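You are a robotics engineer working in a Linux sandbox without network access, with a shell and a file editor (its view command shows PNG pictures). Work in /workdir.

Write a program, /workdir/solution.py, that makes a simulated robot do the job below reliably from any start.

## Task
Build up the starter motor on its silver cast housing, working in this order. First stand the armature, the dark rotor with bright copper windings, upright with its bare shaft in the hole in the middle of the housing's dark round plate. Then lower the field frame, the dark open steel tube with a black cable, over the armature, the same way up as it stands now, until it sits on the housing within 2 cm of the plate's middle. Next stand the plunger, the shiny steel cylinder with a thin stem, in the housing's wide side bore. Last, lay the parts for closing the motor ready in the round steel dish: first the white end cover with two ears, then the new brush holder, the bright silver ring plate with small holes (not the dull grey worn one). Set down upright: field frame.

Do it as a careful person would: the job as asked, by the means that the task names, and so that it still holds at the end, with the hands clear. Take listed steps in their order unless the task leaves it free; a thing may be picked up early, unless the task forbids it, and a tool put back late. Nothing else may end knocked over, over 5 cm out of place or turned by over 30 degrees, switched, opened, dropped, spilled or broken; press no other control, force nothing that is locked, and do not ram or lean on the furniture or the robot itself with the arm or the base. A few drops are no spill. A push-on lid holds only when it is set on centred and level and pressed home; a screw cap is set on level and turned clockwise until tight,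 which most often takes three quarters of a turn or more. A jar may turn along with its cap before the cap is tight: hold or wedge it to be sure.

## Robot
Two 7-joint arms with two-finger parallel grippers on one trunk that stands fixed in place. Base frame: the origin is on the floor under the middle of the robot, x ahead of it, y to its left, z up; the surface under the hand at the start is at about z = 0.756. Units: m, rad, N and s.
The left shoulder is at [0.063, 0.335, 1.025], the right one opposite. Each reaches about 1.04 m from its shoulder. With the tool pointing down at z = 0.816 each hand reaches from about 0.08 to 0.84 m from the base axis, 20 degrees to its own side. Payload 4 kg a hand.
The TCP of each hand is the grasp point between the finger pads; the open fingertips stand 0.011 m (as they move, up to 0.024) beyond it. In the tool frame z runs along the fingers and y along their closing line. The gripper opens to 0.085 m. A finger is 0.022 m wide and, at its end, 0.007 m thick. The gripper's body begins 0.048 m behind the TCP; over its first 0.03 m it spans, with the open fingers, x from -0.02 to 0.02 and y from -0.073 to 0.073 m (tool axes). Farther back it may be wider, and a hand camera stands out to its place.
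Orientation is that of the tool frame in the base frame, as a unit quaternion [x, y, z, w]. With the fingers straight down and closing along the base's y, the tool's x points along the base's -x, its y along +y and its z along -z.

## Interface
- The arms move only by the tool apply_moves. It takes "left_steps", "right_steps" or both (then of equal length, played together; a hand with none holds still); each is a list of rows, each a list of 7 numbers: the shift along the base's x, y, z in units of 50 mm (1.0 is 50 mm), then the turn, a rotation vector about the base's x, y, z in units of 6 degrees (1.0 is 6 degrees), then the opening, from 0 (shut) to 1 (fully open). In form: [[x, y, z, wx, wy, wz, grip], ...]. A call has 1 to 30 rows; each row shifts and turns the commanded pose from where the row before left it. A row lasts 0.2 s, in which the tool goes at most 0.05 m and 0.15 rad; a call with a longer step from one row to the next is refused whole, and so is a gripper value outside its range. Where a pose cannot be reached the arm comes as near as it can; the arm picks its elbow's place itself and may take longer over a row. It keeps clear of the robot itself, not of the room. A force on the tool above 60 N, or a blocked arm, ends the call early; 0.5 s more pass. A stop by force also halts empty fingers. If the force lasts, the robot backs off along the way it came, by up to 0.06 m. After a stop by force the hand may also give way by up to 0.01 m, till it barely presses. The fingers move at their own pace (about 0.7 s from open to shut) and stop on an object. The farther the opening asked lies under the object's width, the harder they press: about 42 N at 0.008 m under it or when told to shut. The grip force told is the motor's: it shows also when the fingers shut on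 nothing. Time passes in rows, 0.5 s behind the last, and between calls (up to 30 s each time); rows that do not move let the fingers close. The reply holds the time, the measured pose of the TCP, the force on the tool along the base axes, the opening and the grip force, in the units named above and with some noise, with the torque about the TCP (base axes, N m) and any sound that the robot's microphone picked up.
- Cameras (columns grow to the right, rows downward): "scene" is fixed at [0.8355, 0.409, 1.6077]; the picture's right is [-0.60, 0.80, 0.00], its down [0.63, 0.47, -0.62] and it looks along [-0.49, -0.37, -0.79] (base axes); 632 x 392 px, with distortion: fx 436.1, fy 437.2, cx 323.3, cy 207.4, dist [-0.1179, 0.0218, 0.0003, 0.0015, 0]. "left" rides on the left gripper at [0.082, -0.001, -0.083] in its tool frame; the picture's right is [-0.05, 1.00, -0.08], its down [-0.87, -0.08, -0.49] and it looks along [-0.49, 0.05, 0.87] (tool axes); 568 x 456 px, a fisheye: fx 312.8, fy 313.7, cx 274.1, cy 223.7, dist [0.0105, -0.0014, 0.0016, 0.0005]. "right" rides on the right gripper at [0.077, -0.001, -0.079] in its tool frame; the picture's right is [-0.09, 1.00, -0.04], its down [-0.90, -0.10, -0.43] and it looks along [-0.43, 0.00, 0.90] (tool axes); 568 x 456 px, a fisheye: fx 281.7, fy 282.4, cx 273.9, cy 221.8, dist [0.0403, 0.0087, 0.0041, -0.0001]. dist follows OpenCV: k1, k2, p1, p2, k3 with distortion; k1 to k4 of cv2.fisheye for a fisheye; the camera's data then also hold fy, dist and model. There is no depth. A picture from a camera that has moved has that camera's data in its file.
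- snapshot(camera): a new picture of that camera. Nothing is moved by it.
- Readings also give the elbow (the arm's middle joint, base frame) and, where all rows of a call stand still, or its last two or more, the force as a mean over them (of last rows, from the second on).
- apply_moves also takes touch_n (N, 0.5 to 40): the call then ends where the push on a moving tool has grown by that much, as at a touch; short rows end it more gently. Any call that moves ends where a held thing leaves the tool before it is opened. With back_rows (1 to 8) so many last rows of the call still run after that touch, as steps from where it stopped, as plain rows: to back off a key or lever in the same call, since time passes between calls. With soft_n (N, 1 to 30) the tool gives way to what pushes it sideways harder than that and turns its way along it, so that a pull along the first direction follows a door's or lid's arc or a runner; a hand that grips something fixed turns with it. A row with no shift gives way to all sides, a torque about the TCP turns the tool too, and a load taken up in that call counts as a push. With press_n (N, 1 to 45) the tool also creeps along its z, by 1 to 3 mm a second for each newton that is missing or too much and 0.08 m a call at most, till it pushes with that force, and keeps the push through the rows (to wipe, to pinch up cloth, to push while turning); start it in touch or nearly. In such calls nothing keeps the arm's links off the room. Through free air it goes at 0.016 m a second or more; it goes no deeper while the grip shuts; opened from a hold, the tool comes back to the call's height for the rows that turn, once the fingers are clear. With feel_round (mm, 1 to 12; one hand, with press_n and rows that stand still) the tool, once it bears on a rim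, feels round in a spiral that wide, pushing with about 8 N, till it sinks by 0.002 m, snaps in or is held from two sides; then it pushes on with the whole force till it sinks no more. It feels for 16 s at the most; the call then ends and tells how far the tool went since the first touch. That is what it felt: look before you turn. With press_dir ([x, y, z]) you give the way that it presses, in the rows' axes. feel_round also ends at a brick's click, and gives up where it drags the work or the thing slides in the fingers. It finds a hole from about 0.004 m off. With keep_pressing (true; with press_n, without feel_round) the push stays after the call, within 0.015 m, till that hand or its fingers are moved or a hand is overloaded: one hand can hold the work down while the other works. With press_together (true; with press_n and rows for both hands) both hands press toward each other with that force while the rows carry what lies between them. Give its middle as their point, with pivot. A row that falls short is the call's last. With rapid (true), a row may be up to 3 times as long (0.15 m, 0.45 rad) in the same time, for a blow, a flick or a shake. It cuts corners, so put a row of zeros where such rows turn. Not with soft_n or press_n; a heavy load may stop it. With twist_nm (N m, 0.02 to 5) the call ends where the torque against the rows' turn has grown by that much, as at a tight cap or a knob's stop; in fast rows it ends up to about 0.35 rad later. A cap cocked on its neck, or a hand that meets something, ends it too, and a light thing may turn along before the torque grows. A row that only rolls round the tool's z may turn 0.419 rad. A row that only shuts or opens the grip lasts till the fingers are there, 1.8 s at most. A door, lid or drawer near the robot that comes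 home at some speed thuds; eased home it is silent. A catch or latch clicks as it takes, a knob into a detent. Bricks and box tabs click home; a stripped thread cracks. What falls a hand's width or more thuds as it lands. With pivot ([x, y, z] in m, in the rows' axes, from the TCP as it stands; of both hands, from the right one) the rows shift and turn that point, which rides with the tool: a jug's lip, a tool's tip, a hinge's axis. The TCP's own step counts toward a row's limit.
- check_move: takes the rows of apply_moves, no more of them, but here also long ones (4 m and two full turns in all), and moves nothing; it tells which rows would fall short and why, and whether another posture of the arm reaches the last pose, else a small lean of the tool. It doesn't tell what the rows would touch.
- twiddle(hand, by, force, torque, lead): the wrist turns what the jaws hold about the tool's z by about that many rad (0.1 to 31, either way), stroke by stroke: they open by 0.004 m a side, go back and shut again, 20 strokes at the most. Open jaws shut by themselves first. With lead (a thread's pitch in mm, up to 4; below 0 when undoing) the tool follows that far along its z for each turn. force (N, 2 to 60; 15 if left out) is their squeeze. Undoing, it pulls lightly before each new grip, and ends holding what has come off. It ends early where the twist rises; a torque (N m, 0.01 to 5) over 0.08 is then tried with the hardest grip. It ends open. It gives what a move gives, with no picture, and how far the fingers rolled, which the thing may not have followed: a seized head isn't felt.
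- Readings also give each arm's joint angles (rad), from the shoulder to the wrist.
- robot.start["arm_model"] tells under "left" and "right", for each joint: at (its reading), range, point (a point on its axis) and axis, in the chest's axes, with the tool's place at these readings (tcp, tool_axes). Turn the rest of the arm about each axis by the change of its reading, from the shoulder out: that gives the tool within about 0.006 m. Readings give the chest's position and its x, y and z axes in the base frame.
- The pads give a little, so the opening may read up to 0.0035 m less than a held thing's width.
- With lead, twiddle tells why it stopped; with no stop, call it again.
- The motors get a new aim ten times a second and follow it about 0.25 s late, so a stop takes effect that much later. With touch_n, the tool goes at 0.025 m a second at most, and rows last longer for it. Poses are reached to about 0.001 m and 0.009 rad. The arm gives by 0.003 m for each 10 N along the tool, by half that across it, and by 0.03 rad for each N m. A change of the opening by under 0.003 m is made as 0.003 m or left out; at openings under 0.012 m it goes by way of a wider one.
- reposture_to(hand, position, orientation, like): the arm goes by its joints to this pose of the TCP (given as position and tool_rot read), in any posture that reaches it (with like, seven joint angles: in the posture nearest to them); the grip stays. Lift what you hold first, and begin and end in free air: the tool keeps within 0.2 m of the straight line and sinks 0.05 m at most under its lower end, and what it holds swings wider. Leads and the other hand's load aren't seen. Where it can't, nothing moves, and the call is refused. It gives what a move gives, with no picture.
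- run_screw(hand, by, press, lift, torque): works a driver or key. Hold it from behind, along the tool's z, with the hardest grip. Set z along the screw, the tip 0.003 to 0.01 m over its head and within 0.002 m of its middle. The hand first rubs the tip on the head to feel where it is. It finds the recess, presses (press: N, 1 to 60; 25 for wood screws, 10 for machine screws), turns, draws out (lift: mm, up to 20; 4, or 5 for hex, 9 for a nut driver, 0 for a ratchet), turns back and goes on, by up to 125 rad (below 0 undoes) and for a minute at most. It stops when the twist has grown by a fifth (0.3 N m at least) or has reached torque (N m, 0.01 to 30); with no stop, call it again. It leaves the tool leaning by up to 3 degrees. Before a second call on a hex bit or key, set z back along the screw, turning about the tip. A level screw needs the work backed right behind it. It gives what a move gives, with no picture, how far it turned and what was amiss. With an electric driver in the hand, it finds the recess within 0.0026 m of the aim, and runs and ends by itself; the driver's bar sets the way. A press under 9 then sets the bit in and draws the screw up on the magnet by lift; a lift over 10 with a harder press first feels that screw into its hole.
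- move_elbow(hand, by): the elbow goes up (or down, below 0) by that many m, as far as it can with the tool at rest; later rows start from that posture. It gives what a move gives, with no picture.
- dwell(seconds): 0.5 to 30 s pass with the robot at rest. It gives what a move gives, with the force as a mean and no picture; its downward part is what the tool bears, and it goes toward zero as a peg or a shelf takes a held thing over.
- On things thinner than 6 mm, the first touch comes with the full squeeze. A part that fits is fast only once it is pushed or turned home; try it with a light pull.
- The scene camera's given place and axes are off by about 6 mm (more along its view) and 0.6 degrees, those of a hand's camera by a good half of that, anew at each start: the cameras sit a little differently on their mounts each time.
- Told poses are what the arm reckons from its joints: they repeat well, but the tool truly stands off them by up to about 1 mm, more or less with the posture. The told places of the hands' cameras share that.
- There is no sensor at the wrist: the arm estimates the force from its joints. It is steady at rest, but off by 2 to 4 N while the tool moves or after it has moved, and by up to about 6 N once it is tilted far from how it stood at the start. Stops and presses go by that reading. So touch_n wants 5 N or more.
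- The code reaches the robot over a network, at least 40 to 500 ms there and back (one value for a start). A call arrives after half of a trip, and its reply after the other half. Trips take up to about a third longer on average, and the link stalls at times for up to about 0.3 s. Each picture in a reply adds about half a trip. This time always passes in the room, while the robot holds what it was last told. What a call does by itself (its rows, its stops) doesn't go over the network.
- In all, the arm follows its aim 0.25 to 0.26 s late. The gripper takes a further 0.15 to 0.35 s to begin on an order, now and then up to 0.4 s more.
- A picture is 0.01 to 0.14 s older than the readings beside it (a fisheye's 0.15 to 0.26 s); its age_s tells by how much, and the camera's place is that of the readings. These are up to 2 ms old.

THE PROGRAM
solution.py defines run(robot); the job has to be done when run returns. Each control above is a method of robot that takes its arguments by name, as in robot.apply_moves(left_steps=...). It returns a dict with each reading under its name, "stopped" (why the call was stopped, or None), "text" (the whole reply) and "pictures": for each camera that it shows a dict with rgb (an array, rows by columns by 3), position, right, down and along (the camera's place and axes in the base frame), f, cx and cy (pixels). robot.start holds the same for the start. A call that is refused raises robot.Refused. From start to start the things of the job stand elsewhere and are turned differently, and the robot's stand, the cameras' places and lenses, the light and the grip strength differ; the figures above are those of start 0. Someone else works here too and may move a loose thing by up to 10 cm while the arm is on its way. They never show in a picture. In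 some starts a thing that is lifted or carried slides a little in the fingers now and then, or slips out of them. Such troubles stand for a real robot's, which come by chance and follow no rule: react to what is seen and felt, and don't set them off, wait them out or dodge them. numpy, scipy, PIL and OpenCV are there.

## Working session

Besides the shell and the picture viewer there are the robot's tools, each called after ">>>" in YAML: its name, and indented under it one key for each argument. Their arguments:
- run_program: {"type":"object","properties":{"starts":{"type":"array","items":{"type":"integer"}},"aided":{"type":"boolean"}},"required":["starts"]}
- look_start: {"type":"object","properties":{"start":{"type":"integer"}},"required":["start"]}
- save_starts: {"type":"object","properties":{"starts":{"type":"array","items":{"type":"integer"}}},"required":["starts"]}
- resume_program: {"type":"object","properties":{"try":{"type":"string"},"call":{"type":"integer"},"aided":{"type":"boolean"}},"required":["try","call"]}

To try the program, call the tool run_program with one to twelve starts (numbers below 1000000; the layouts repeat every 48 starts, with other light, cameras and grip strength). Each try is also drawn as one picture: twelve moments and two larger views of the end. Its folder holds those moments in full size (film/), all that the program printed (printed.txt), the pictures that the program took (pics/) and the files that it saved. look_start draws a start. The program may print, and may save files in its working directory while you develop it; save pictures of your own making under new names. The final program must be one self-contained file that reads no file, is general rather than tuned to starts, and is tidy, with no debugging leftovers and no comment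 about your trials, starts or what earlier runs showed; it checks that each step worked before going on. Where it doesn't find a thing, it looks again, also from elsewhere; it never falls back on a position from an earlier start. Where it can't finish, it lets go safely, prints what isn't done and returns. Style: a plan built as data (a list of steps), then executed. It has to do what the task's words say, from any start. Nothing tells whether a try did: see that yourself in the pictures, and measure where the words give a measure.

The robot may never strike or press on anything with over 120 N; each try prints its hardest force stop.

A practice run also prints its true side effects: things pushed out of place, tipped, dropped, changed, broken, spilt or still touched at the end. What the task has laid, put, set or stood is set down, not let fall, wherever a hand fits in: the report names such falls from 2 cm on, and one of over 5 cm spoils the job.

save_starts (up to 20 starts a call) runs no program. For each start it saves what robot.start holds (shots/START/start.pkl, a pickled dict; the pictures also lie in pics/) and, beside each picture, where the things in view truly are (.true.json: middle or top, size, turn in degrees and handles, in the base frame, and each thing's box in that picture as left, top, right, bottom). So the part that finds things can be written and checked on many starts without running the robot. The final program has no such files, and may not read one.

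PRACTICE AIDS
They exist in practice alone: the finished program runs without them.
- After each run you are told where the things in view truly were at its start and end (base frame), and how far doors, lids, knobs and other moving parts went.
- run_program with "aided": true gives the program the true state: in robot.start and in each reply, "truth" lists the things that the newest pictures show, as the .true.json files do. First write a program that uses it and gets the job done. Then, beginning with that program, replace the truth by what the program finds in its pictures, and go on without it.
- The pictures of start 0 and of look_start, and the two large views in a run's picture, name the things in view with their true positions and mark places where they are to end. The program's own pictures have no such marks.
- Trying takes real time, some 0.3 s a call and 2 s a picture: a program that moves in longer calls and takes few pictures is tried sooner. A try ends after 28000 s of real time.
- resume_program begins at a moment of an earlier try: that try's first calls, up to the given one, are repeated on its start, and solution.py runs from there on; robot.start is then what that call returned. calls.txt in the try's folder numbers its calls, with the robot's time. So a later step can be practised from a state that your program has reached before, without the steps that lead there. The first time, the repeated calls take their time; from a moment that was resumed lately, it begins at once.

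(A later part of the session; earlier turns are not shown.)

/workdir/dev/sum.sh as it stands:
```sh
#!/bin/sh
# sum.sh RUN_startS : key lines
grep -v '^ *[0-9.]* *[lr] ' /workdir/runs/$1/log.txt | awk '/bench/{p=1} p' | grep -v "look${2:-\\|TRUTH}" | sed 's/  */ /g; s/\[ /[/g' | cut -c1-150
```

>>> run_program:
  starts: [313,314,315,316,317,318,319,320,321,322,323,324]

```text
start 313: the program ran to its end; ended at 425 s after 198 calls; force stops 0; side effects: none; picture: runs/060_start313/film.png
truly, at the start (base frame, m): armature middle [0.54, -0.336, 0.865], turned 139.0 degrees; housing bearing bore top [0.597, -0.175, 0.8], turned -94.0 degrees; field frame middle [0.61, 0.037, 0.827], turned 165.0 degrees; field frame seat top [0.597, -0.175, 0.842], turned -94.0 degrees; solenoid plunger middle [0.458, -0.262, 0.771], turned -92.0 degrees; end cover middle [0.704, 0.243, 0.779], turned -80.0 degrees; screw dish top [0.564, 0.219, 0.774], turned 78.0 degrees; brush holder middle [0.501, 0.031, 0.769], turned 91.0 degrees; drive housing middle [0.582, -0.127, 0.803], turned -94.0 degrees; number one carbon brush middle [0.501, 0.052, 0.768], slid to -0.0 (shut 0.0, open 0.007); field lead middle [0.572, 0.09, 0.801]; number four carbon brush middle [0.522, 0.031, 0.768], slid to -0.0 (shut 0.0, open 0.007); steel parts dish middle [0.564, 0.219, 0.781], turned 78.0 degrees
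truly, at the end (base frame, m): armature middle [0.598, -0.175, 0.905], turned 139.0 degrees; housing bearing bore top [0.597, -0.175, 0.8], turned -93.0 degrees; field frame middle [0.591, -0.178, 0.909], turned -159.0 degrees; field frame seat top [0.597, -0.175, 0.842], turned -93.0 degrees; solenoid plunger middle [0.56, -0.065, 0.829], turned -71.0 degrees; end cover middle [0.555, 0.236, 0.793], turned -126.0 degrees; screw dish top [0.564, 0.221, 0.774], turned 77.0 degrees; brush holder middle [0.575, 0.193, 0.801], turned 37.0 degrees; empty pail middle [0.56, 0.563, 0.886], turned 51.0 degrees; empty pail handle middle [0.612, 0.626, 0.917], turned to -0.0 degrees (shut 0.0, open 236.0)
truly, parts that move: number one carbon brush slides from 0 (shut) to 7 (open) mm: -0 at the start, -0 to -0 on the way, -0 at the end; number four carbon brush slides from 0 (shut) to 7 (open) mm: -0 at the start, -0 to -0 on the way, -0 at the end; number three carbon brush slides from 0 (shut) to 7 (open) mm: -0 at the start, -0 to -0 on the way, -0 at the end; shift lever turns from 0 (shut) to 25 (open) degrees: -0 at the start, -0 to -0 on the way, -0 at the end; number two carbon brush slides from 0 (shut) to 7 (open) mm: -0 at the start, -0 to -0 on the way, -0 at the end; empty pail handle turns from 0 (shut) to 236 (open) degrees: -0 at the start, -0 to -0 on the way, -0 at the end
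done: stand the armature in the hole of the housing's plate
done: lower the field frame over the armature
done: stand the plunger in the side bore
done: lay the end cover in the dish
done: lay the new brush holder in the dish

start 314: the program ran to its end; ended at 468 s after 226 calls; force stops 0; side effects: none; picture: runs/060_start314/film.png
truly, at the start (base frame, m): armature middle [0.553, -0.443, 0.857], turned 34.0 degrees; housing bearing bore top [0.603, -0.173, 0.791], turned -95.0 degrees; field frame middle [0.64, 0.067, 0.819], turned -71.0 degrees; field frame seat top [0.603, -0.173, 0.833], turned -95.0 degrees; solenoid plunger middle [0.463, -0.257, 0.763], turned -93.0 degrees; end cover middle [0.89, 0.357, 0.77], turned 123.0 degrees; screw dish top [0.556, 0.255, 0.765], turned -82.0 degrees; brush holder middle [0.482, 0.082, 0.761], turned -109.0 degrees; number three carbon brush middle [0.488, 0.102, 0.76], slid to -0.0 (shut 0.0, open 0.007); field lead middle [0.618, 0.006, 0.793]; steel parts dish middle [0.556, 0.255, 0.772], turned -82.0 degrees; drive housing middle [0.589, -0.125, 0.794], turned -95.0 degrees
truly, at the end (base frame, m): armature middle [0.602, -0.174, 0.897], turned 61.0 degrees; housing bearing bore top [0.603, -0.173, 0.791], turned -95.0 degrees; field frame middle [0.607, -0.18, 0.901], turned -49.0 degrees; field frame seat top [0.603, -0.173, 0.833], turned -95.0 degrees; solenoid plunger middle [0.568, -0.063, 0.82], turned -72.0 degrees; plunger bore top [0.568, -0.063, 0.769], turned -95.0 degrees; end cover middle [0.546, 0.273, 0.784], turned -166.0 degrees; screw dish top [0.555, 0.256, 0.765], turned -83.0 degrees; brush holder middle [0.569, 0.233, 0.794], turned -141.0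 degrees; empty pail handle middle [0.601, 0.756, 0.913], turned to -0.0 degrees (shut 0.0, open 236.0); empty pail middle [0.617, 0.674, 0.88], turned 101.0 degrees; field lead middle [0.607, -0.247, 0.88]
truly, parts that move: number three carbon brush slides from 0 (shut) to 7 (open) mm: -0 at the start, -0 to -0 on the way, -0 at the end; number two carbon brush slides from 0 (shut) to 7 (open) mm: -0 at the start, -0 to -0 on the way, -0 at the end; shift lever turns from 0 (shut) to 25 (open) degrees: -0 at the start, -0 to -0 on the way, -0 at the end; number four carbon brush slides from 0 (shut) to 7 (open) mm: -0 at the start, -0 to -0 on the way, -0 at the end; number one carbon brush slides from 0 (shut) to 7 (open) mm: -0 at the start, -0 to -0 on the way, -0 at the end; empty pail handle turns from 0 (shut) to 236 (open) degrees: -0 at the start, -0 to -0 on the way, -0 at the end; impact wrench anvil turns from 0 (shut) to 360 (open) degrees: 0 at the start, 0 to 0 on the way, 0 at the end; impact wrench trigger slides from 0 (shut) to 7 (open) mm: -0 at the start, -0 to -0 on the way, -0 at the end
done: stand the armature in the hole of the housing's plate
lower the field frame over the armature: the field frame has slipped from the fingers
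done: lower the field frame over the armature
done: stand the plunger in the side bore
done: lay the end cover in the dish
done: lay the new brush holder in the dish

start 315: the program ran to its end; ended at 562 s after 241 calls; force stops 0; side effects: none; picture: runs/060_start315/film.png
truly, at the start (base frame, m): armature middle [0.499, -0.475, 0.864], turned 4.0 degrees; housing bearing bore top [0.577, -0.172, 0.799], turned -94.0 degrees; field frame middle [0.611, 0.065, 0.826], turned 66.0 degrees; field frame seat top [0.577, -0.172, 0.841], turned -94.0 degrees; solenoid plunger middle [0.438, -0.257, 0.77], turned -93.0 degrees; end cover middle [0.578, 0.385, 0.778], turned 2.0 degrees; screw dish top [0.537, 0.239, 0.773], turned 92.0 degrees; brush holder middle [0.424, -0.062, 0.768], turned 5.0 degrees; number four carbon brush middle [0.426, -0.083, 0.767], slid to -0.0 (shut 0.0, open 0.007); drive housing middle [0.563, -0.124, 0.802], turned -94.0 degrees; steel parts dish middle [0.537, 0.239, 0.78], turned 92.0 degrees
truly, at the end (base frame, m): armature middle [0.577, -0.171, 0.904], turned 78.0 degrees; housing bearing bore top [0.577, -0.172, 0.799], turned -94.0 degrees; field frame middle [0.585, -0.17, 0.908], turned 11.0 degrees; field frame seat top [0.577, -0.172, 0.841], turned -94.0 degrees; solenoid plunger middle [0.541, -0.062, 0.828], turned -72.0 degrees; plunger bore top [0.542, -0.062, 0.777], turned -94.0 degrees; end cover middle [0.527, 0.257, 0.792], turned 17.0 degrees; screw dish top [0.537, 0.239, 0.773], turned 92.0 degrees; brush holder middle [0.552, 0.214, 0.801], turned -61.0 degrees; empty pail handle middle [0.549, 0.669, 0.904], turned to -0.0 degrees (shut 0.0, open 236.0); empty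 pail middle [0.621, 0.646, 0.875], turned 163.0 degrees
truly, parts that move: number four carbon brush slides from 0 (shut) to 7 (open) mm: -0 at the start, -0 to -0 on the way, -0 at the end; number one carbon brush slides from 0 (shut) to 7 (open) mm: -0 at the start, -0 to -0 on the way, -0 at the end; number three carbon brush slides from 0 (shut) to 7 (open) mm: -0 at the start, -0 to -0 on the way, -0 at the end; shift lever turns from 0 (shut) to 25 (open) degrees: -0 at the start, -0 to -0 on the way, -0 at the end; empty pail handle turns from 0 (shut) to 236 (open) degrees: -0 at the start, -0 to -0 on the way, -0 at the end; number two carbon brush slides from 0 (shut) to 7 (open) mm: -0 at the start, -0 to -0 on the way, -0 at the end
stand the armature in the hole of the housing's plate: the armature has slipped from the fingers
done: stand the armature in the hole of the housing's plate
done: lower the field frame over the armature
done: stand the plunger in the side bore
done: lay the end cover in the dish
lay the new brush holder in the dish: the brush holder has slipped from the fingers
done: lay the new brush holder in the dish

start 316: the program ran to its end; ended at 2940 s after 1451 calls; force stops 0; side effects: field frame was let fall 2 cm into its place; picture: runs/060_start316/film.png
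truly, at the start (base frame, m): armature middle [0.419, -0.41, 0.869], turned 124.0 degrees; housing bearing bore top [0.579, -0.103, 0.803], turned -92.0 degrees; field frame middle [0.596, 0.123, 0.831], turned 1.0 degrees; field frame seat top [0.579, -0.103, 0.845], turned -92.0 degrees; solenoid plunger middle [0.443, -0.193, 0.774], turned -91.0 degrees; end cover middle [0.675, 0.322, 0.782], turned -103.0 degrees; screw dish top [0.469, 0.299, 0.777], turned 104.0 degrees; brush holder middle [0.423, 0.093, 0.773], turned 89.0 degrees; number one carbon brush middle [0.423, 0.114, 0.772], slid to -0.0 (shut 0.0, open 0.007); number four carbon brush middle [0.444, 0.092, 0.772], slid to -0.0 (shut 0.0, open 0.007); shift lever middle [0.543, -0.005, 0.798], turned to -0.0 degrees (shut 0.0, open 25.0); steel parts dish middle [0.469, 0.299, 0.784], turned 104.0 degrees; field lead middle [0.648, 0.083, 0.805]; drive housing middle [0.563, -0.056, 0.806], turned -92.0 degrees
truly, at the end (base frame, m): armature middle [0.579, -0.103, 0.909], turned -178.0 degrees; housing bearing bore top [0.579, -0.103, 0.803], turned -92.0 degrees; field frame middle [0.572, 0.081, 0.843], turned -3.0 degrees; field frame seat top [0.579, -0.103, 0.845], turned -92.0 degrees; solenoid plunger middle [0.443, -0.193, 0.774], turned -91.0 degrees; plunger bore top [0.54, 0.005, 0.781], turned -92.0 degrees; end cover middle [0.675, 0.322, 0.782], turned -103.0 degrees; screw dish top [0.469, 0.299, 0.777], turned 104.0 degrees; brush holder middle [0.423, 0.093, 0.773], turned 89.0 degrees; empty pail handle middle [0.483, 0.7, 0.915], turned to -0.0 degrees (shut 0.0, open 236.0); empty pail middle [0.529, 0.635, 0.884], turned 125.0 degrees; steel parts dish middle [0.469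, 0.299, 0.784], turned 104.0 degrees
truly, parts that move: number one carbon brush slides from 0 (shut) to 7 (open) mm: -0 at the start, -0 to -0 on the way, -0 at the end; number four carbon brush slides from 0 (shut) to 7 (open) mm: -0 at the start, -0 to -0 on the way, -0 at the end; shift lever turns from 0 (shut) to 25 (open) degrees: -0 at the start, -0 to -0 on the way, -0 at the end; number three carbon brush slides from 0 (shut) to 7 (open) mm: -0 at the start, -0 to -0 on the way, -0 at the end; number two carbon brush slides from 0 (shut) to 7 (open) mm: -0 at the start, -0 to -0 on the way, -0 at the end; empty pail handle turns from 0 (shut) to 236 (open) degrees: -0 at the start, -0 to -0 on the way, -0 at the end; impact wrench anvil turns from 0 (shut) to 360 (open) degrees: 0 at the start, 0 to 0 on the way, 0 at the end; scrap pail handle turns from 0 (shut) to 236 (open) degrees: -0 at the start, -0 to -0 on the way, -0 at the end
done: stand the armature in the hole of the housing's plate
lower the field frame over the armature: the field frame has slipped from the fingers
lower the field frame over the armature: the field frame is not where it was
lower the field frame over the armature: the field frame is not where it was
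lower the field frame over the armature: the field frame is not where it was
lower the field frame over the armature: the field frame is not where it was
lower the field frame over the armature: the field frame is not where it was
lower the field frame over the armature: the field frame is not where it was
lower the field frame over the armature: the field frame is not where it was
lower the field frame over the armature: the field frame is not where it was
lower the field frame over the armature: the field frame is not where it was
giving up: it did not work in 10 attempts
not done: lower the field frame over the armature
not done: stand the plunger in the side bore
not done: lay the end cover in the dish
not done: lay the new brush holder in the dish

start 317: the program ran to its end; ended at 473 s after 226 calls; force stops 0; side effects: none; picture: runs/060_start317/film.png
truly, at the start (base frame, m): armature middle [0.534, -0.288, 0.873], turned 31.0 degrees; housing bearing bore top [0.606, -0.056, 0.808], turned -87.0 degrees; field frame middle [0.624, 0.193, 0.835], turned 177.0 degrees; field frame seat top [0.606, -0.056, 0.85], turned -87.0 degrees; solenoid plunger middle [0.479, -0.159, 0.779], turned -85.0 degrees; end cover middle [0.648, 0.344, 0.787], turned 3.0 degrees; screw dish top [0.462, 0.442, 0.782], turned 107.0 degrees; brush holder middle [0.479, 0.157, 0.777], turned -154.0 degrees; drive housing middle [0.586, -0.01, 0.811], turned -87.0 degrees; number four carbon brush middle [0.47, 0.176, 0.776], slid to -0.0 (shut 0.0, open 0.007); number one carbon brush middle [0.46, 0.147, 0.776], slid to -0.0 (shut 0.0, open 0.007); field lead middle [0.575, 0.237, 0.809]; number three carbon brush middle [0.498, 0.166, 0.776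], slid to -0.0 (shut 0.0, open 0.007); steel parts dish middle [0.462, 0.442, 0.789], turned 107.0 degrees
truly, at the end (base frame, m): armature middle [0.606, -0.056, 0.913], turned 28.0 degrees; housing bearing bore top [0.606, -0.056, 0.808], turned -87.0 degrees; field frame middle [0.6, -0.059, 0.917], turned -159.0 degrees; field frame seat top [0.606, -0.056, 0.85], turned -87.0 degrees; solenoid plunger middle [0.557, 0.048, 0.837], turned -63.0 degrees; plunger bore top [0.557, 0.048, 0.786], turned -87.0 degrees; end cover middle [0.453, 0.459, 0.801], turned 15.0 degrees; screw dish top [0.462, 0.442, 0.782], turned 107.0 degrees; brush holder middle [0.478, 0.418, 0.808], turned -172.0 degrees; number four carbon brush middle [0.479, 0.437, 0.816], slid to -0.0 (shut 0.0, open 0.007); number one carbon brush middle [0.458, 0.415, 0.816], slid to -0.0 (shut 0.0, open 0.007); number three carbon brush middle [0.496, 0.421, 0.798], slid to -0.0 (shut 0.0, open 0.007); empty pail middle [0.485, 0.78, 0.895], turned 109.0 degrees; number two carbon brush middle [0.476, 0.399, 0.798], slid to -0.0 (shut 0.0, open 0.007); steel parts dish middle [0.462, 0.442, 0.789], turned 107.0 degrees; empty pail handle middle [0.458, 0.858, 0.927], turned to -0.0 degrees (shut 0.0, open 236.0)
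truly, parts that move: number four carbon brush slides from 0 (shut) to 7 (open) mm: -0 at the start, -0 to -0 on the way, -0 at the end; number one carbon brush slides from 0 (shut) to 7 (open) mm: -0 at the start, -0 to -0 on the way, -0 at the end; number three carbon brush slides from 0 (shut) to 7 (open) mm: -0 at the start, -0 to -0 on the way, -0 at the end; number two carbon brush slides from 0 (shut) to 7 (open) mm: -0 at the start, -0 to -0 on the way, -0 at the end; shift lever turns from 0 (shut) to 25 (open) degrees: -0 at the start, -0 to -0 on the way, -0 at the end; empty pail handle turns from 0 (shut) to 236 (open) degrees: -0 at the start, -0 to -0 on the way, -0 at the end
done: stand the armature in the hole of the housing's plate
done: lower the field frame over the armature
done: stand the plunger in the side bore
lay the end cover in the dish: the end cover has slipped from the fingers
done: lay the end cover in the dish
done: lay the new brush holder in the dish

start 318: the program ran to its end; ended at 451 s after 186 calls; force stops 0; side effects: none; picture: runs/060_start318/film.png
truly, at the start (base frame, m): armature middle [0.464, -0.249, 0.865], turned -167.0 degrees; housing bearing bore top [0.609, -0.054, 0.8], turned -85.0 degrees; field frame middle [0.623, 0.198, 0.827], turned 95.0 degrees; field frame seat top [0.609, -0.054, 0.842], turned -85.0 degrees; solenoid plunger middle [0.487, -0.162, 0.771], turned -83.0 degrees; end cover middle [0.497, 0.513, 0.779], turned 7.0 degrees; screw dish top [0.441, 0.311, 0.774], turned 93.0 degrees; brush holder middle [0.438, 0.175, 0.769], turned 180.0 degrees; drive housing middle [0.587, -0.009, 0.803], turned -85.0 degrees; number four carbon brush middle [0.438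, 0.196, 0.768], slid to -0.0 (shut 0.0, open 0.007); steel parts dish middle [0.441, 0.311, 0.781], turned 93.0 degrees; field lead middle [0.66, 0.252, 0.801]
truly, at the end (base frame, m): armature middle [0.609, -0.055, 0.905], turned 163.0 degrees; housing bearing bore top [0.609, -0.054, 0.8], turned -85.0 degrees; field frame middle [0.616, -0.048, 0.909], turned 43.0 degrees; field frame seat top [0.609, -0.054, 0.842], turned -85.0 degrees; solenoid plunger middle [0.556, 0.048, 0.829], turned -60.0 degrees; plunger bore top [0.556, 0.048, 0.778], turned -85.0 degrees; end cover middle [0.43, 0.33, 0.793], turned 16.0 degrees; screw dish top [0.44, 0.312, 0.774], turned 93.0 degrees; brush holder middle [0.455, 0.288, 0.8], turned -173.0 degrees; empty pail middle [0.498, 0.76, 0.885], turned 111.0 degrees; empty pail handle middle [0.468, 0.836, 0.917], turned to -0.0 degrees (shut 0.0, open 236.0); number four carbon brush middle [0.456, 0.307, 0.808], slid to -0.0 (shut 0.0, open 0.007); number one carbon brush middle [0.435, 0.286, 0.808], slid to -0.0 (shut 0.0, open 0.007); nut driver middle [0.63, 0.497, 0.774], turned -66.0 degrees; steel parts dish middle [0.44, 0.312, 0.781], turned 93.0 degrees; number three carbon brush middle [0.473, 0.29, 0.79], slid to -0.0 (shut 0.0, open 0.007)
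truly, parts that move: number four carbon brush slides from 0 (shut) to 7 (open) mm: -0 at the start, -0 to -0 on the way, -0 at the end; shift lever turns from 0 (shut) to 25 (open) degrees: -0 at the start, -0 to -0 on the way, -0 at the end; number one carbon brush slides from 0 (shut) to 7 (open) mm: -0 at the start, -0 to -0 on the way, -0 at the end; empty pail handle turns from 0 (shut) to 236 (open) degrees: -0 at the start, -0 to -0 on the way, -0 at the end; number two carbon brush slides from 0 (shut) to 7 (open) mm: -0 at the start, -0 to -0 on the way, -0 at the end; number three carbon brush slides from 0 (shut) to 7 (open) mm: -0 at the start, -0 to -0 on the way, -0 at the end
done: stand the armature in the hole of the housing's plate
done: lower the field frame over the armature
done: stand the plunger in the side bore
done: lay the end cover in the dish
done: lay the new brush holder in the dish

start 319: the program ran to its end; ended at 418 s after 194 calls; force stops 0; side effects: none; picture: runs/060_start319/film.png
truly, at the start (base frame, m): armature middle [0.606, -0.479, 0.857], turned 61.0 degrees; housing bearing bore top [0.596, -0.153, 0.792], turned -91.0 degrees; field frame middle [0.578, 0.098, 0.819], turned -157.0 degrees; field frame seat top [0.596, -0.153, 0.834], turned -91.0 degrees; solenoid plunger middle [0.463, -0.247, 0.763], turned -89.0 degrees; plunger bore top [0.554, -0.046, 0.77], turned -91.0 degrees; end cover middle [0.847, 0.385, 0.771], turned -87.0 degrees; screw dish top [0.517, 0.366, 0.766], turned 159.0 degrees; brush holder middle [0.447, 0.075, 0.761], turned -155.0 degrees; field lead middle [0.515, 0.115, 0.793]; number four carbon brush middle [0.438, 0.094, 0.76], slid to -0.0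 (shut 0.0, open 0.007); number three carbon brush middle [0.466, 0.084, 0.76], slid to -0.0 (shut 0.0, open 0.007); number two carbon brush middle [0.456, 0.056, 0.76], slid to -0.0 (shut 0.0, open 0.007); drive housing middle [0.579, -0.106, 0.795], turned -91.0 degrees; steel parts dish middle [0.517, 0.366, 0.773], turned 159.0 degrees
truly, at the end (base frame, m): armature middle [0.596, -0.153, 0.897], turned 91.0 degrees; housing bearing bore top [0.596, -0.153, 0.792], turned -91.0 degrees; field frame middle [0.599, -0.16, 0.901], turned -71.0 degrees; field frame seat top [0.596, -0.153, 0.834], turned -91.0 degrees; solenoid plunger middle [0.554, -0.046, 0.821], turned -68.0 degrees; plunger bore top [0.554, -0.046, 0.77], turned -91.0 degrees; end cover middle [0.506, 0.384, 0.785], turned 15.0 degrees; screw dish top [0.516, 0.368, 0.766], turned 160.0 degrees; brush holder middle [0.53, 0.344, 0.792], turned -174.0 degrees; empty pail middle [0.531, 0.668, 0.878], turned 68.0 degrees; empty pail handle middle [0.561, 0.744, 0.91], turned to -0.0 degrees (shut 0.0, open 236.0); number four carbon brush middle [0.531, 0.363, 0.8], slid to -0.0 (shut 0.0, open 0.007); number one carbon brush middle [0.51, 0.342, 0.8], slid to -0.0 (shut 0.0, open 0.007); steel parts dish middle [0.516, 0.368, 0.773], turned 160.0 degrees; number three carbon brush middle [0.548, 0.346, 0.782], slid to -0.0 (shut 0.0, open 0.007); number two carbon brush middle [0.527, 0.325, 0.782], slid to -0.0 (shut 0.0, open 0.007)
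truly, parts that move: number four carbon brush slides from 0 (shut) to 7 (open) mm: -0 at the start, -0 to -0 on the way, -0 at the end; number three carbon brush slides from 0 (shut) to 7 (open) mm: -0 at the start, -0 to -0 on the way, -0 at the end; number two carbon brush slides from 0 (shut) to 7 (open) mm: -0 at the start, -0 to -0 on the way, -0 at the end; shift lever turns from 0 (shut) to 25 (open) degrees: -0 at the start, -0 to -0 on the way, -0 at the end; number one carbon brush slides from 0 (shut) to 7 (open) mm: -0 at the start, -0 to -0 on the way, -0 at the end; empty pail handle turns from 0 (shut) to 236 (open) degrees: -0 at the start, -0 to -0 on the way, -0 at the end; impact wrench anvil turns from 0 (shut) to 360 (open) degrees: 0 at the start, 0 to 0 on the way, 0 at the end
done: stand the armature in the hole of the housing's plate
done: lower the field frame over the armature
done: stand the plunger in the side bore
done: lay the end cover in the dish
done: lay the new brush holder in the dish

start 320: the program ran to its end; ended at 549 s after 207 calls; force stops 0; side effects: none; picture: runs/060_start320/film.png
truly, at the start (base frame, m): armature middle [0.519, -0.514, 0.87], turned 1.0 degrees; housing bearing bore top [0.532, -0.13, 0.805], turned -95.0 degrees; field frame middle [0.569, 0.145, 0.832], turned -95.0 degrees; field frame seat top [0.532, -0.13, 0.847], turned -95.0 degrees; solenoid plunger middle [0.392, -0.214, 0.776], turned -93.0 degrees; end cover middle [0.652, 0.29, 0.784], turned -106.0 degrees; screw dish top [0.429, 0.251, 0.779], turned -79.0 degrees; brush holder middle [0.47, 0.077, 0.774], turned 105.0 degrees; field lead middle [0.55, 0.095, 0.808]; steel parts dish middle [0.429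, 0.251, 0.786], turned -79.0 degrees; shift lever middle [0.5, -0.03, 0.8], turned to -0.0 degrees (shut 0.0, open 25.0); drive housing middle [0.518, -0.082, 0.808], turned -95.0 degrees
truly, at the end (base frame, m): armature middle [0.532, -0.13, 0.91], turned 47.0 degrees; housing bearing bore top [0.532, -0.13, 0.805], turned -95.0 degrees; field frame middle [0.537, -0.136, 0.914], turned -51.0 degrees; field frame seat top [0.532, -0.13, 0.847], turned -95.0 degrees; solenoid plunger middle [0.499, -0.02, 0.834], turned -72.0 degrees; plunger bore top [0.498, -0.02, 0.783], turned -95.0 degrees; end cover middle [0.42, 0.268, 0.798], turned -134.0 degrees; screw dish top [0.429, 0.251, 0.779], turned -78.0 degrees; brush holder middle [0.443, 0.229, 0.805], turned 69.0 degrees; empty pail handle middle [0.492, 0.716, 0.912], turned to -0.0 degrees (shut 0.0, open 236.0); empty pail middle [0.538, 0.655, 0.883], turned 127.0 degrees; number one carbon brush middle [0.449, 0.247, 0.813], slid to -0.0 (shut 0.0, open 0.007); number two carbon brush middle [0.424, 0.232, 0.813], slid to -0.0 (shut 0.0, open 0.007)
truly, parts that move: shift lever turns from 0 (shut) to 25 (open) degrees: -0 at the start, -0 to -0 on the way, -0 at the end; number four carbon brush slides from 0 (shut) to 7 (open) mm: -0 at the start, -0 to -0 on the way, -0 at the end; number three carbon brush slides from 0 (shut) to 7 (open) mm: -0 at the start, -0 to -0 on the way, -0 at the end; number one carbon brush slides from 0 (shut) to 7 (open) mm: -0 at the start, -0 to -0 on the way, -0 at the end; number two carbon brush slides from 0 (shut) to 7 (open) mm: -0 at the start, -0 to -0 on the way, -0 at the end; empty pail handle turns from 0 (shut) to 236 (open) degrees: -0 at the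 start, -0 to -0 on the way, -0 at the end
done: stand the armature in the hole of the housing's plate
done: lower the field frame over the armature
done: stand the plunger in the side bore
lay the end cover in the dish: the end cover is not where it was
done: lay the end cover in the dish
done: lay the new brush holder in the dish

start 321: the program ran to its end; ended at 478 s after 206 calls; force stops 0; side effects: none; picture: runs/060_start321/film.png
truly, at the start (base frame, m): armature middle [0.461, -0.456, 0.864], turned 173.0 degrees; housing bearing bore top [0.549, -0.174, 0.798], turned -91.0 degrees; field frame middle [0.57, 0.053, 0.826], turned -87.0 degrees; field frame seat top [0.549, -0.174, 0.84], turned -91.0 degrees; solenoid plunger middle [0.414, -0.267, 0.77], turned -90.0 degrees; end cover middle [0.78, 0.325, 0.777], turned -111.0 degrees; screw dish top [0.476, 0.327, 0.772], turned 163.0 degrees; brush holder middle [0.377, 0.034, 0.768], turned -102.0 degrees; drive housing middle [0.532, -0.127, 0.801], turned -91.0 degrees; field lead middle [0.531, 0.001, 0.799]; number three carbon brush middle [0.381, 0.055, 0.767], slid to -0.0 (shut 0.0, open 0.007); number two carbon brush middle [0.397, 0.03, 0.767], slid to -0.0 (shut 0.0, open 0.007); number four carbon brush middle [0.356, 0.039, 0.767], slid to -0.0 (shut 0.0, open 0.007); number one carbon brush middle [0.372, 0.014, 0.767], slid to -0.0 (shut 0.0, open 0.007); shift lever middle [0.511, -0.076, 0.793], turned to -0.0 degrees (shut 0.0, open 25.0); steel parts dish middle [0.476, 0.327, 0.779], turned 163.0 degrees
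truly, at the end (base frame, m): armature middle [0.549, -0.175, 0.904], turned -157.0 degrees; housing bearing bore top [0.549, -0.174, 0.798], turned -91.0 degrees; field frame middle [0.555, -0.18, 0.908], turned -50.0 degrees; field frame seat top [0.549, -0.174, 0.84], turned -91.0 degrees; solenoid plunger middle [0.507, -0.066, 0.827], turned -70.0 degrees; plunger bore top [0.508, -0.067, 0.776], turned -91.0 degrees; end cover middle [0.468, 0.343, 0.791], turned 15.0 degrees; screw dish top [0.476, 0.327, 0.772], turned 163.0 degrees; brush holder middle [0.489, 0.303, 0.798], turned -122.0 degrees; empty pail handle middle [0.546, 0.729, 0.899], turned to -0.0 degrees (shut 0.0, open 236.0); empty pail middle [0.542, 0.657, 0.87], turned 87.0 degrees; number four carbon brush middle [0.471, 0.31, 0.806], slid to -0.0 (shut 0.0, open 0.007); number three carbon brush middle [0.499, 0.32, 0.806], slid to -0.0 (shut 0.0, open 0.007); field lead middle [0.556, -0.245, 0.881]; steel parts dish middle [0.476, 0.327, 0.779], turned 163.0 degrees; number one carbon brush middle [0.479, 0.288, 0.789], slid to -0.0 (shut 0.0, open 0.007)
truly, parts that move: number three carbon brush slides from 0 (shut) to 7 (open) mm: -0 at the start, -0 to -0 on the way, -0 at the end; number two carbon brush slides from 0 (shut) to 7 (open) mm: -0 at the start, -0 to -0 on the way, -0 at the end; number four carbon brush slides from 0 (shut) to 7 (open) mm: -0 at the start, -0 to -0 on the way, -0 at the end; number one carbon brush slides from 0 (shut) to 7 (open) mm: -0 at the start, -0 to -0 on the way, -0 at the end; shift lever turns from 0 (shut) to 25 (open) degrees: -0 at the start, -0 to -0 on the way, -0 at the end; empty pail handle turns from 0 (shut) to 236 (open)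 degrees: -0 at the start, -0 to -0 on the way, -0 at the end; impact wrench anvil turns from 0 (shut) to 360 (open) degrees: 0 at the start, 0 to 0 on the way, 0 at the end
done: stand the armature in the hole of the housing's plate
done: lower the field frame over the armature
done: stand the plunger in the side bore
done: lay the end cover in the dish
done: lay the new brush holder in the dish

start 322: the program ran to its end; ended at 563 s after 237 calls; force stops 0; side effects: none; picture: runs/060_start322/film.png
truly, at the start (base frame, m): armature middle [0.49, -0.403, 0.866], turned -27.0 degrees; housing bearing bore top [0.555, -0.085, 0.801], turned -92.0 degrees; field frame middle [0.571, 0.138, 0.828], turned -87.0 degrees; field frame seat top [0.555, -0.085, 0.843], turned -92.0 degrees; solenoid plunger middle [0.42, -0.176, 0.772], turned -90.0 degrees; end cover middle [0.607, 0.269, 0.78], turned -12.0 degrees; screw dish top [0.474, 0.444, 0.775], turned 34.0 degrees; brush holder middle [0.421, 0.169, 0.77], turned 103.0 degrees; number one carbon brush middle [0.416, 0.189, 0.769], slid to -0.0 (shut 0.0, open 0.007); number four carbon brush middle [0.441, 0.174, 0.769], slid to -0.0 (shut 0.0, open 0.007); drive housing middle [0.539, -0.037, 0.804], turned -92.0 degrees; field lead middle [0.533, 0.085, 0.802]; shift lever middle [0.518, 0.013, 0.796], turned to -0.0 degrees (shut 0.0, open 25.0); steel parts dish middle [0.474, 0.444, 0.782], turned 34.0 degrees
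truly, at the end (base frame, m): armature middle [0.555, -0.085, 0.906], turned 19.0 degrees; housing bearing bore top [0.555, -0.085, 0.801], turned -92.0 degrees; field frame middle [0.561, -0.09, 0.91], turned -50.0 degrees; field frame seat top [0.555, -0.085, 0.843], turned -92.0 degrees; solenoid plunger middle [0.514, 0.023, 0.83], turned -68.0 degrees; plunger bore top [0.515, 0.023, 0.779], turned -92.0 degrees; end cover middle [0.465, 0.461, 0.794], turned 46.0 degrees; screw dish top [0.474, 0.445, 0.775], turned 34.0 degrees; brush holder middle [0.487, 0.42, 0.804], turned 27.0 degrees; empty pail middle [0.531, 0.695, 0.888], turned 102.0 degrees; number two carbon brush middle [0.479, 0.436, 0.815], slid to -0.0 (shut 0.0, open 0.007); number three carbon brush middle [0.468, 0.411, 0.803], slid to -0.0 (shut 0.0, open 0.007); number one carbon brush middle [0.506, 0.43, 0.803], slid to -0.0 (shut 0.0, open 0.007); steel parts dish middle [0.474, 0.445, 0.782], turned 34.0 degrees; number four carbon brush middle [0.495, 0.405, 0.791], slid to -0.0 (shut 0.0, open 0.007)
truly, parts that move: number one carbon brush slides from 0 (shut) to 7 (open) mm: -0 at the start, -0 to -0 on the way, -0 at the end; number four carbon brush slides from 0 (shut) to 7 (open) mm: -0 at the start, -0 to -0 on the way, -0 at the end; shift lever turns from 0 (shut) to 25 (open) degrees: -0 at the start, -0 to -0 on the way, -0 at the end; number two carbon brush slides from 0 (shut) to 7 (open) mm: -0 at the start, -0 to -0 on the way, -0 at the end; empty pail handle turns from 0 (shut) to 236 (open) degrees: -0 at the start, -0 to -0 on the way, -0 at the end; number three carbon brush slides from 0 (shut) to 7 (open) mm: -0 at the start, -0 to -0 on the way, -0 at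 the end
done: stand the armature in the hole of the housing's plate
done: lower the field frame over the armature
done: stand the plunger in the side bore
lay the end cover in the dish: stopped in row 6 (left hand): the held thing left the tool; the commanded pose is now the measured one
done: lay the end cover in the dish
lay the new brush holder in the dish: stopped in row 6 (left hand): the held thing left the tool; the commanded pose is now the measured one
done: lay the new brush holder in the dish

start 323: the program ran to its end; ended at 455 s after 219 calls; force stops 0; side effects: none; picture: runs/060_start323/film.png
truly, at the start (base frame, m): armature middle [0.453, -0.406, 0.858], turned -151.0 degrees; housing bearing bore top [0.608, -0.153, 0.792], turned -89.0 degrees; field frame middle [0.599, 0.105, 0.82], turned -32.0 degrees; field frame seat top [0.608, -0.153, 0.834], turned -89.0 degrees; solenoid plunger middle [0.477, -0.25, 0.764], turned -88.0 degrees; plunger bore top [0.563, -0.046, 0.77], turned -89.0 degrees; end cover middle [0.833, 0.398, 0.771], turned -66.0 degrees; screw dish top [0.499, 0.28, 0.766], turned -150.0 degrees; brush holder middle [0.452, 0.082, 0.762], turned -115.0 degrees; number three carbon brush middle [0.461, 0.101, 0.761], slid to -0.0 (shut 0.0, open 0.007); steel parts dish middle [0.499, 0.28, 0.773], turned -150.0 degrees; field lead middle [0.621, 0.043, 0.794]; drive housing middle [0.589, -0.106, 0.795], turned -89.0 degrees
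truly, at the end (base frame, m): armature middle [0.608, -0.152, 0.898], turned -106.0 degrees; housing bearing bore top [0.608, -0.153, 0.792], turned -89.0 degrees; field frame middle [0.616, -0.156, 0.902], turned -24.0 degrees; field frame seat top [0.608, -0.153, 0.834], turned -89.0 degrees; solenoid plunger middle [0.564, -0.047, 0.821], turned -67.0 degrees; plunger bore top [0.563, -0.046, 0.77], turned -89.0 degrees; end cover middle [0.489, 0.296, 0.785], turned -129.0 degrees; screw dish top [0.5, 0.281, 0.766], turned -149.0 degrees; brush holder middle [0.514, 0.257, 0.795], turned -145.0 degrees; empty pail handle middle [0.536, 0.716, 0.897], turned to -0.0 degrees (shut 0.0, open 236.0); empty pail middle [0.582, 0.657, 0.868], turned 128.0 degrees; number four carbon brush middle [0.504, 0.272, 0.806], slid to -0.0 (shut 0.0, open 0.007)
truly, parts that move: number three carbon brush slides from 0 (shut) to 7 (open) mm: -0 at the start, -0 to -0 on the way, -0 at the end; number two carbon brush slides from 0 (shut) to 7 (open) mm: -0 at the start, -0 to -0 on the way, -0 at the end; shift lever turns from 0 (shut) to 25 (open) degrees: -0 at the start, -0 to -0 on the way, -0 at the end; number four carbon brush slides from 0 (shut) to 7 (open) mm: -0 at the start, -0 to -0 on the way, -0 at the end; number one carbon brush slides from 0 (shut) to 7 (open) mm: -0 at the start, -0 to -0 on the way, -0 at the end; empty pail handle turns from 0 (shut) to 236 (open) degrees: -0 at the start, -0 to -0 on the way, -0 at the end; impact wrench anvil turns from 0 (shut) to 360 (open) degrees: 0 at the start, 0 to 0 on the way, 0 at the end
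done: stand the armature in the hole of the housing's plate
done: lower the field frame over the armature
done: stand the plunger in the side bore
lay the end cover in the dish: the fingers did not close on the end cover
done: lay the end cover in the dish
done: lay the new brush holder in the dish

start 324: the program ran to its end; ended at 430 s after 187 calls; force stops 0; side effects: none; picture: runs/060_start324/film.png
truly, at the start (base frame, m): armature middle [0.556, -0.344, 0.862], turned -57.0 degrees; housing bearing bore top [0.613, -0.079, 0.796], turned -89.0 degrees; field frame middle [0.623, 0.183, 0.824], turned -179.0 degrees; field frame seat top [0.613, -0.079, 0.838], turned -89.0 degrees; solenoid plunger middle [0.483, -0.178, 0.768], turned -87.0 degrees; plunger bore top [0.567, 0.026, 0.774], turned -89.0 degrees; end cover middle [0.685, 0.321, 0.775], turned -174.0 degrees; screw dish top [0.496, 0.419, 0.77], turned -76.0 degrees; brush holder middle [0.458, 0.134, 0.766], turned -126.0 degrees; field lead middle [0.571, 0.223, 0.798]; number three carbon brush middle [0.471, 0.151, 0.765], slid to -0.0 (shut 0.0, open 0.007); number four carbon brush middle [0.441, 0.147, 0.765], slid to -0.0 (shut 0.0, open 0.007); drive housing middle [0.594, -0.033, 0.799], turned -89.0 degrees; number two carbon brush middle [0.475, 0.122, 0.765], slid to -0.0 (shut 0.0, open 0.007); number one carbon brush middle [0.446, 0.117, 0.765], slid to -0.0 (shut 0.0, open 0.007); steel parts dish middle [0.496, 0.419, 0.777], turned -76.0 degrees
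truly, at the end (base frame, m): armature middle [0.613, -0.079, 0.902], turned -12.0 degrees; housing bearing bore top [0.613, -0.079, 0.796], turned -89.0 degrees; field frame middle [0.607, -0.083, 0.906], turned -158.0 degrees; field frame seat top [0.613, -0.079, 0.838], turned -89.0 degrees; solenoid plunger middle [0.567, 0.026, 0.825], turned -66.0 degrees; end cover middle [0.487, 0.436, 0.789], turned -165.0 degrees; screw dish top [0.496, 0.419, 0.77], turned -76.0 degrees; brush holder middle [0.509, 0.395, 0.799], turned -156.0 degrees; number four carbon brush middle [0.502, 0.412, 0.81], slid to -0.0 (shut 0.0, open 0.007); number one carbon brush middle [0.49, 0.387, 0.799], slid to -0.0 (shut 0.0, open 0.007); empty pail middle [0.532, 0.753, 0.87], turned 99.0 degrees; number three carbon brush middle [0.528, 0.404, 0.798], slid to -0.0 (shut 0.0, open 0.007); steel parts dish middle [0.496, 0.419, 0.777], turned -76.0 degrees; number two carbon brush middle [0.516, 0.38, 0.787], slid to -0.0 (shut 0.0, open 0.007)
truly, parts that move: number three carbon brush slides from 0 (shut) to 7 (open) mm: -0 at the start, -0 to -0 on the way, -0 at the end; number four carbon brush slides from 0 (shut) to 7 (open) mm: -0 at the start, -0 to -0 on the way, -0 at the end; number two carbon brush slides from 0 (shut) to 7 (open) mm: -0 at the start, -0 to -0 on the way, -0 at the end; number one carbon brush slides from 0 (shut) to 7 (open) mm: -0 at the start, -0 to -0 on the way, -0 at the end; shift lever turns from 0 (shut) to 25 (open) degrees: -0 at the start, -0 to -0 on the way, -0 at the end; empty pail handle turns from 0 (shut) to 236 (open) degrees: -0 at the start, -0 to -0 on the way, -0 at the end
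done: stand the armature in the hole of the housing's plate
done: lower the field frame over the armature
done: stand the plunger in the side bore
done: lay the end cover in the dish
done: lay the new brush holder in the dish
```

```bash
cd /workdir/dev; ./sum.sh 060_start316 | awk '/STEP 1/{p=1} p' | grep -v 'grease' | head -70; awk '/STEP 1/{p=1} p' ../runs/060_start316/log.txt | head -24 | sed 's/  */ /g' | cut -c1-220
```

```text
 161.1 STEP 1 field frame call 71
 177.1 GRIP field frame left 105 -48 -30 [586.1 125. 870. ] z[26.8 -33.1 -38.3] x-51 0.9s
 177.1 confirm field frame [0.74] [-0.4 0.4 -0. ]
 191.3 TROUBLE the field frame has slipped from the fingers [587.1 122.4 869.4] []
 198.7 SEARCH field frame
 215.9 settle field frame False [0.44, 0.41, 0.39, 0.39, 0.37, 0.37] 3.8s
 233.6 settle field frame False [0.58, 0.55, 0.45, 0.44, 0.41, 0.4] 3.7s
 251.6 settle field frame False [0.46, 0.46, 0.45, 0.45, 0.42, 0.4] 3.6s
 272.6 settle field frame False [0.37, 0.37, 0.35, 0.34, 0.33, 0.32] 3.9s
 292.9 settle field frame False [0.57, 0.52, 0.48, 0.47, 0.46, 0.43] 3.5s
 310.1 settle field frame False [0.43, 0.42, 0.41, 0.4, 0.39, 0.38] 3.7s
 326.7 settle field frame False [0.5, 0.47, 0.43, 0.43, 0.42, 0.42] 3.7s
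 354.2 settle field frame False [0.5, 0.45, 0.44, 0.44, 0.43, 0.42] 3.4s
 372.5 settle field frame False [0.41, 0.4, 0.35, 0.35, 0.34, 0.34] 3.6s
 399.2 settle field frame [572. -116.5 845.9] z[-2.2 10.1 56.4] x-21 [0.67, 0.61, 0.57, 0.51, 0.5, 0.38] 3.6s
 399.2 ERROR field frame 1.3
 399.2 ERROR field frame 1.3
 399.2 fall 25
 416.2 GRIP field frame right 105 -48 30 [565.1 -97.9 951.7] z[43.5 -0.4 -37.2] x20 1.4s
 416.2 TROUBLE the field frame is not where it was [0.28]
 416.2 SEARCH field frame
 430.2 settle field frame False [0.53, 0.52, 0.47, 0.43, 0.42, 0.4] 3.3s
 458.1 settle field frame False [0.58, 0.54, 0.48, 0.44, 0.43, 0.42] 3.3s
 477.4 settle field frame False [0.38, 0.38, 0.38, 0.34, 0.34, 0.34] 3.3s
 504.9 settle field frame False [0.47, 0.44, 0.42, 0.42, 0.42, 0.4] 3.3s
 522.9 settle field frame False [0.4, 0.38, 0.38, 0.36, 0.34, 0.34] 3.3s
 549.9 settle field frame False [0.44, 0.42, 0.4, 0.4, 0.39, 0.39] 3.4s
 570.2 settle field frame False [0.55, 0.55, 0.54, 0.51, 0.42, 0.42] 3.1s
 592.3 settle field frame False [0.51, 0.46, 0.43, 0.42, 0.41, 0.41] 3.5s
 609.9 settle field frame False [0.53, 0.49, 0.47, 0.46, 0.44, 0.41] 3.3s
 629.5 settle field frame False [0.52, 0.51, 0.5, 0.49, 0.49, 0.49] 3.5s
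 647.8 settle field frame [574.3 -109. 843.6] z[3.3 9.9 56.3] x-21 [0.7, 0.66, 0.65, 0.61, 0.61, 0.61] 3.6s
 647.8 ERROR field frame 1.31
 647.8 ERROR field frame 1.31
 647.8 fall 27
 664.2 GRIP field frame left 105 -48 -30 [578.7 -88.2 949.1] z[24.4 -39.6 -33.5] x-40 1.4s
 664.2 TROUBLE the field frame is not where it was [0.24]
 664.2 SEARCH field frame
 682.3 settle field frame False [0.49, 0.49, 0.46, 0.41, 0.4, 0.4] 3.4s
 710.3 settle field frame False [0.56, 0.55, 0.43, 0.42, 0.4, 0.39] 3.4s
 729.5 settle field frame False [0.36, 0.36, 0.36, 0.36, 0.35, 0.34] 3.5s
 757.2 settle field frame False [0.48, 0.46, 0.44, 0.42, 0.41, 0.41] 3.4s
 775.3 settle field frame False [0.4, 0.39, 0.39, 0.36, 0.34, 0.34] 3.1s
 802.1 settle field frame False [0.45, 0.43, 0.41, 0.41, 0.4, 0.4] 3.3s
 822.4 settle field frame False [0.52, 0.49, 0.49, 0.46, 0.43, 0.43] 2.9s
 844.2 settle field frame False [0.53, 0.46, 0.44, 0.41, 0.4, 0.4] 3.2s
 861.3 settle field frame False [0.56, 0.5, 0.48, 0.48, 0.46, 0.42] 3.1s
 880.5 settle field frame False [0.55, 0.53, 0.53, 0.53, 0.51, 0.48] 3.2s
 898.2 settle field frame False [0.56, 0.55, 0.51, 0.5, 0.49, 0.47] 3.3s
 920.0 settle field frame False [0.52, 0.5, 0.49, 0.49, 0.48, 0.46] 3.4s
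 942.3 settle field frame False [0.31, 0.31, 0.3, 0.29, 0.28, 0.28] 2.6s
 964.0 settle field frame False [0.58, 0.57, 0.54, 0.48, 0.41, 0.39] 3.2s
 981.1 settle field frame False [0.33, 0.33, 0.33, 0.32, 0.32, 0.32] 2.7s
 996.4 settle field frame False [0.4, 0.4, 0.4, 0.39, 0.38, 0.37] 2.7s
1017.8 settle field frame False [0.34, 0.31, 0.31, 0.3, 0.3, 0.29] 2.7s
1034.7 settle field frame False [0.27, 0.26, 0.24, 0.24, 0.24, 0.23] 2.8s
1050.0 settle field frame False [0.36, 0.35, 0.34, 0.34, 0.33, 0.32] 2.6s
1067.8 settle field frame False [0.42, 0.39, 0.39, 0.38, 0.38, 0.38] 3.3s
1094.9 settle field frame False [0.65, 0.52, 0.46, 0.42, 0.4, 0.39] 3.1s
1112.5 settle field frame False [0.4, 0.36, 0.36, 0.36, 0.36, 0.35] 3.2s
1135.3 settle field frame False [0.46, 0.44, 0.42, 0.39, 0.38, 0.38] 3.1s
1152.3 settle field frame False [0.41, 0.39, 0.38, 0.38, 0.38, 0.38] 3.2s
1175.0 settle field frame False [0.47, 0.47, 0.47, 0.45, 0.44, 0.43] 3.3s
1198.8 settle field frame [585. -99.2 844.6] z[-7.4 -11.4 55.7] x-22 [0.66, 0.53, 0.52, 0.49, 0.48, 0.46] 3.2s
1198.8 ERROR field frame 1.71
1198.8 ERROR field frame 1.71
1198.8 fall 27
1217.2 GRIP field frame right 105 -48 50 [568.7 -122. 948.5] z[41.9 26.9 -28.4] x18 1.1s
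1217.2 TROUBLE the field frame is not where it was [0.29]
1217.2 SEARCH field frame
 161.1 STEP 1 field frame call 71
 166.3 r 16 [ 388.9 -535.3 1134.6] z[ 0.1 0.1 -57.3] x0 F [-1. -2.6 1.2] w59.5 e1/68 
 167.1 look unwind right [-22 9 12 79 -2 90 34] [-22 9 12 79 -2 90 34]
 171.7 l 19 [ 390.4 535.7 1135. ] z[ 0.2 0.1 -57.3] x0 F [0.5 0.2 0.4] w85.3 e0/68 
 171.7 look unwind left [-30 10 1 79 0 90 32] [-30 10 1 79 0 90 32]
 177.1 l 18 [586.1 125.2 934.5] z[ 26.6 -33. -38.5] x-51 F [3.2 0.3 0.5] w85.3 e15/60 
 177.1 GRIP field frame left 105 -48 -30 [586.1 125. 870. ] z[ 26.8 -33.1 -38.3] x-51 0.9s
 177.1 look 19 left
 177.1 confirm field frame [0.74] [-0.4 0.4 -0. ]
 178.9 l 5 [585.9 125.5 918.9] z[ 27. -33. -38.3] x-52 F [ 2. 0. -0.3] w85.3 e19/57 
 182.3 l 13 T [586.2 125.1 869.9] z[ 26.5 -33.4 -38.3] x-51 F [ 2.3 -0.2 1.1] w85.3 e26/50 
 183.5 l 3 [585.3 125.1 869.9] z[ 26.9 -32.8 -38.5] x-51 F [2.4 0.5 0.4] w85.3 e26/50 
 185.0 l 4 [585.3 125.1 869.9] z[ 26.9 -32.8 -38.5] x-51 F [2.5 0.3 0.4] w85.3 e26/50 
 186.8 l 4 [585.5 125.8 869.8] z[ 27. -32.7 -38.6] x-51 F [3.1 3.4 0.4] w77.2 e26/50 
 189.5 l 10 [585.6 125.6 898.8] z[ 26.9 -32.7 -38.6] x-51 F [ 1.8 0. -16.7] w77.2 e22/55 
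 191.3 TROUBLE the field frame has slipped from the fingers [587.1 122.4 869.4] []
 193.2 l 4 [584.8 125. 976.5] z[ 27. -32.8 -38.5] x-51 F [ 1.8 1.2 -0.3] w67.3 e10/64 
 195.2 l 4 [584.8 125. 976.5] z[ 27. -32.8 -38.5] x-51 F [ 1.8 1.1 -0.2] w85.3 e10/64 
 198.7 l 14 T [ 584.4 125.7 1041.3] z[ 27. -32.8 -38.5] x-51 F [ 2.3 0.1 -0.5] w85.3 e5/67 
 198.7 SEARCH field frame
 204.1 l 19 [ 502.1 58.8 1082.2] z[ 32.1 18.3 -43.8] x30 F [ 1.4 -0.7 0.5] w85.3 e9/64 
 204.1 look 20 left
 209.6 l 19 [ 525. 207.3 1081.7] z[ 18.5 -31.7 -44. ] x-60 F [2.2 0.9 1. ] w85.3 e0/68 
 209.6 look 21 left
```

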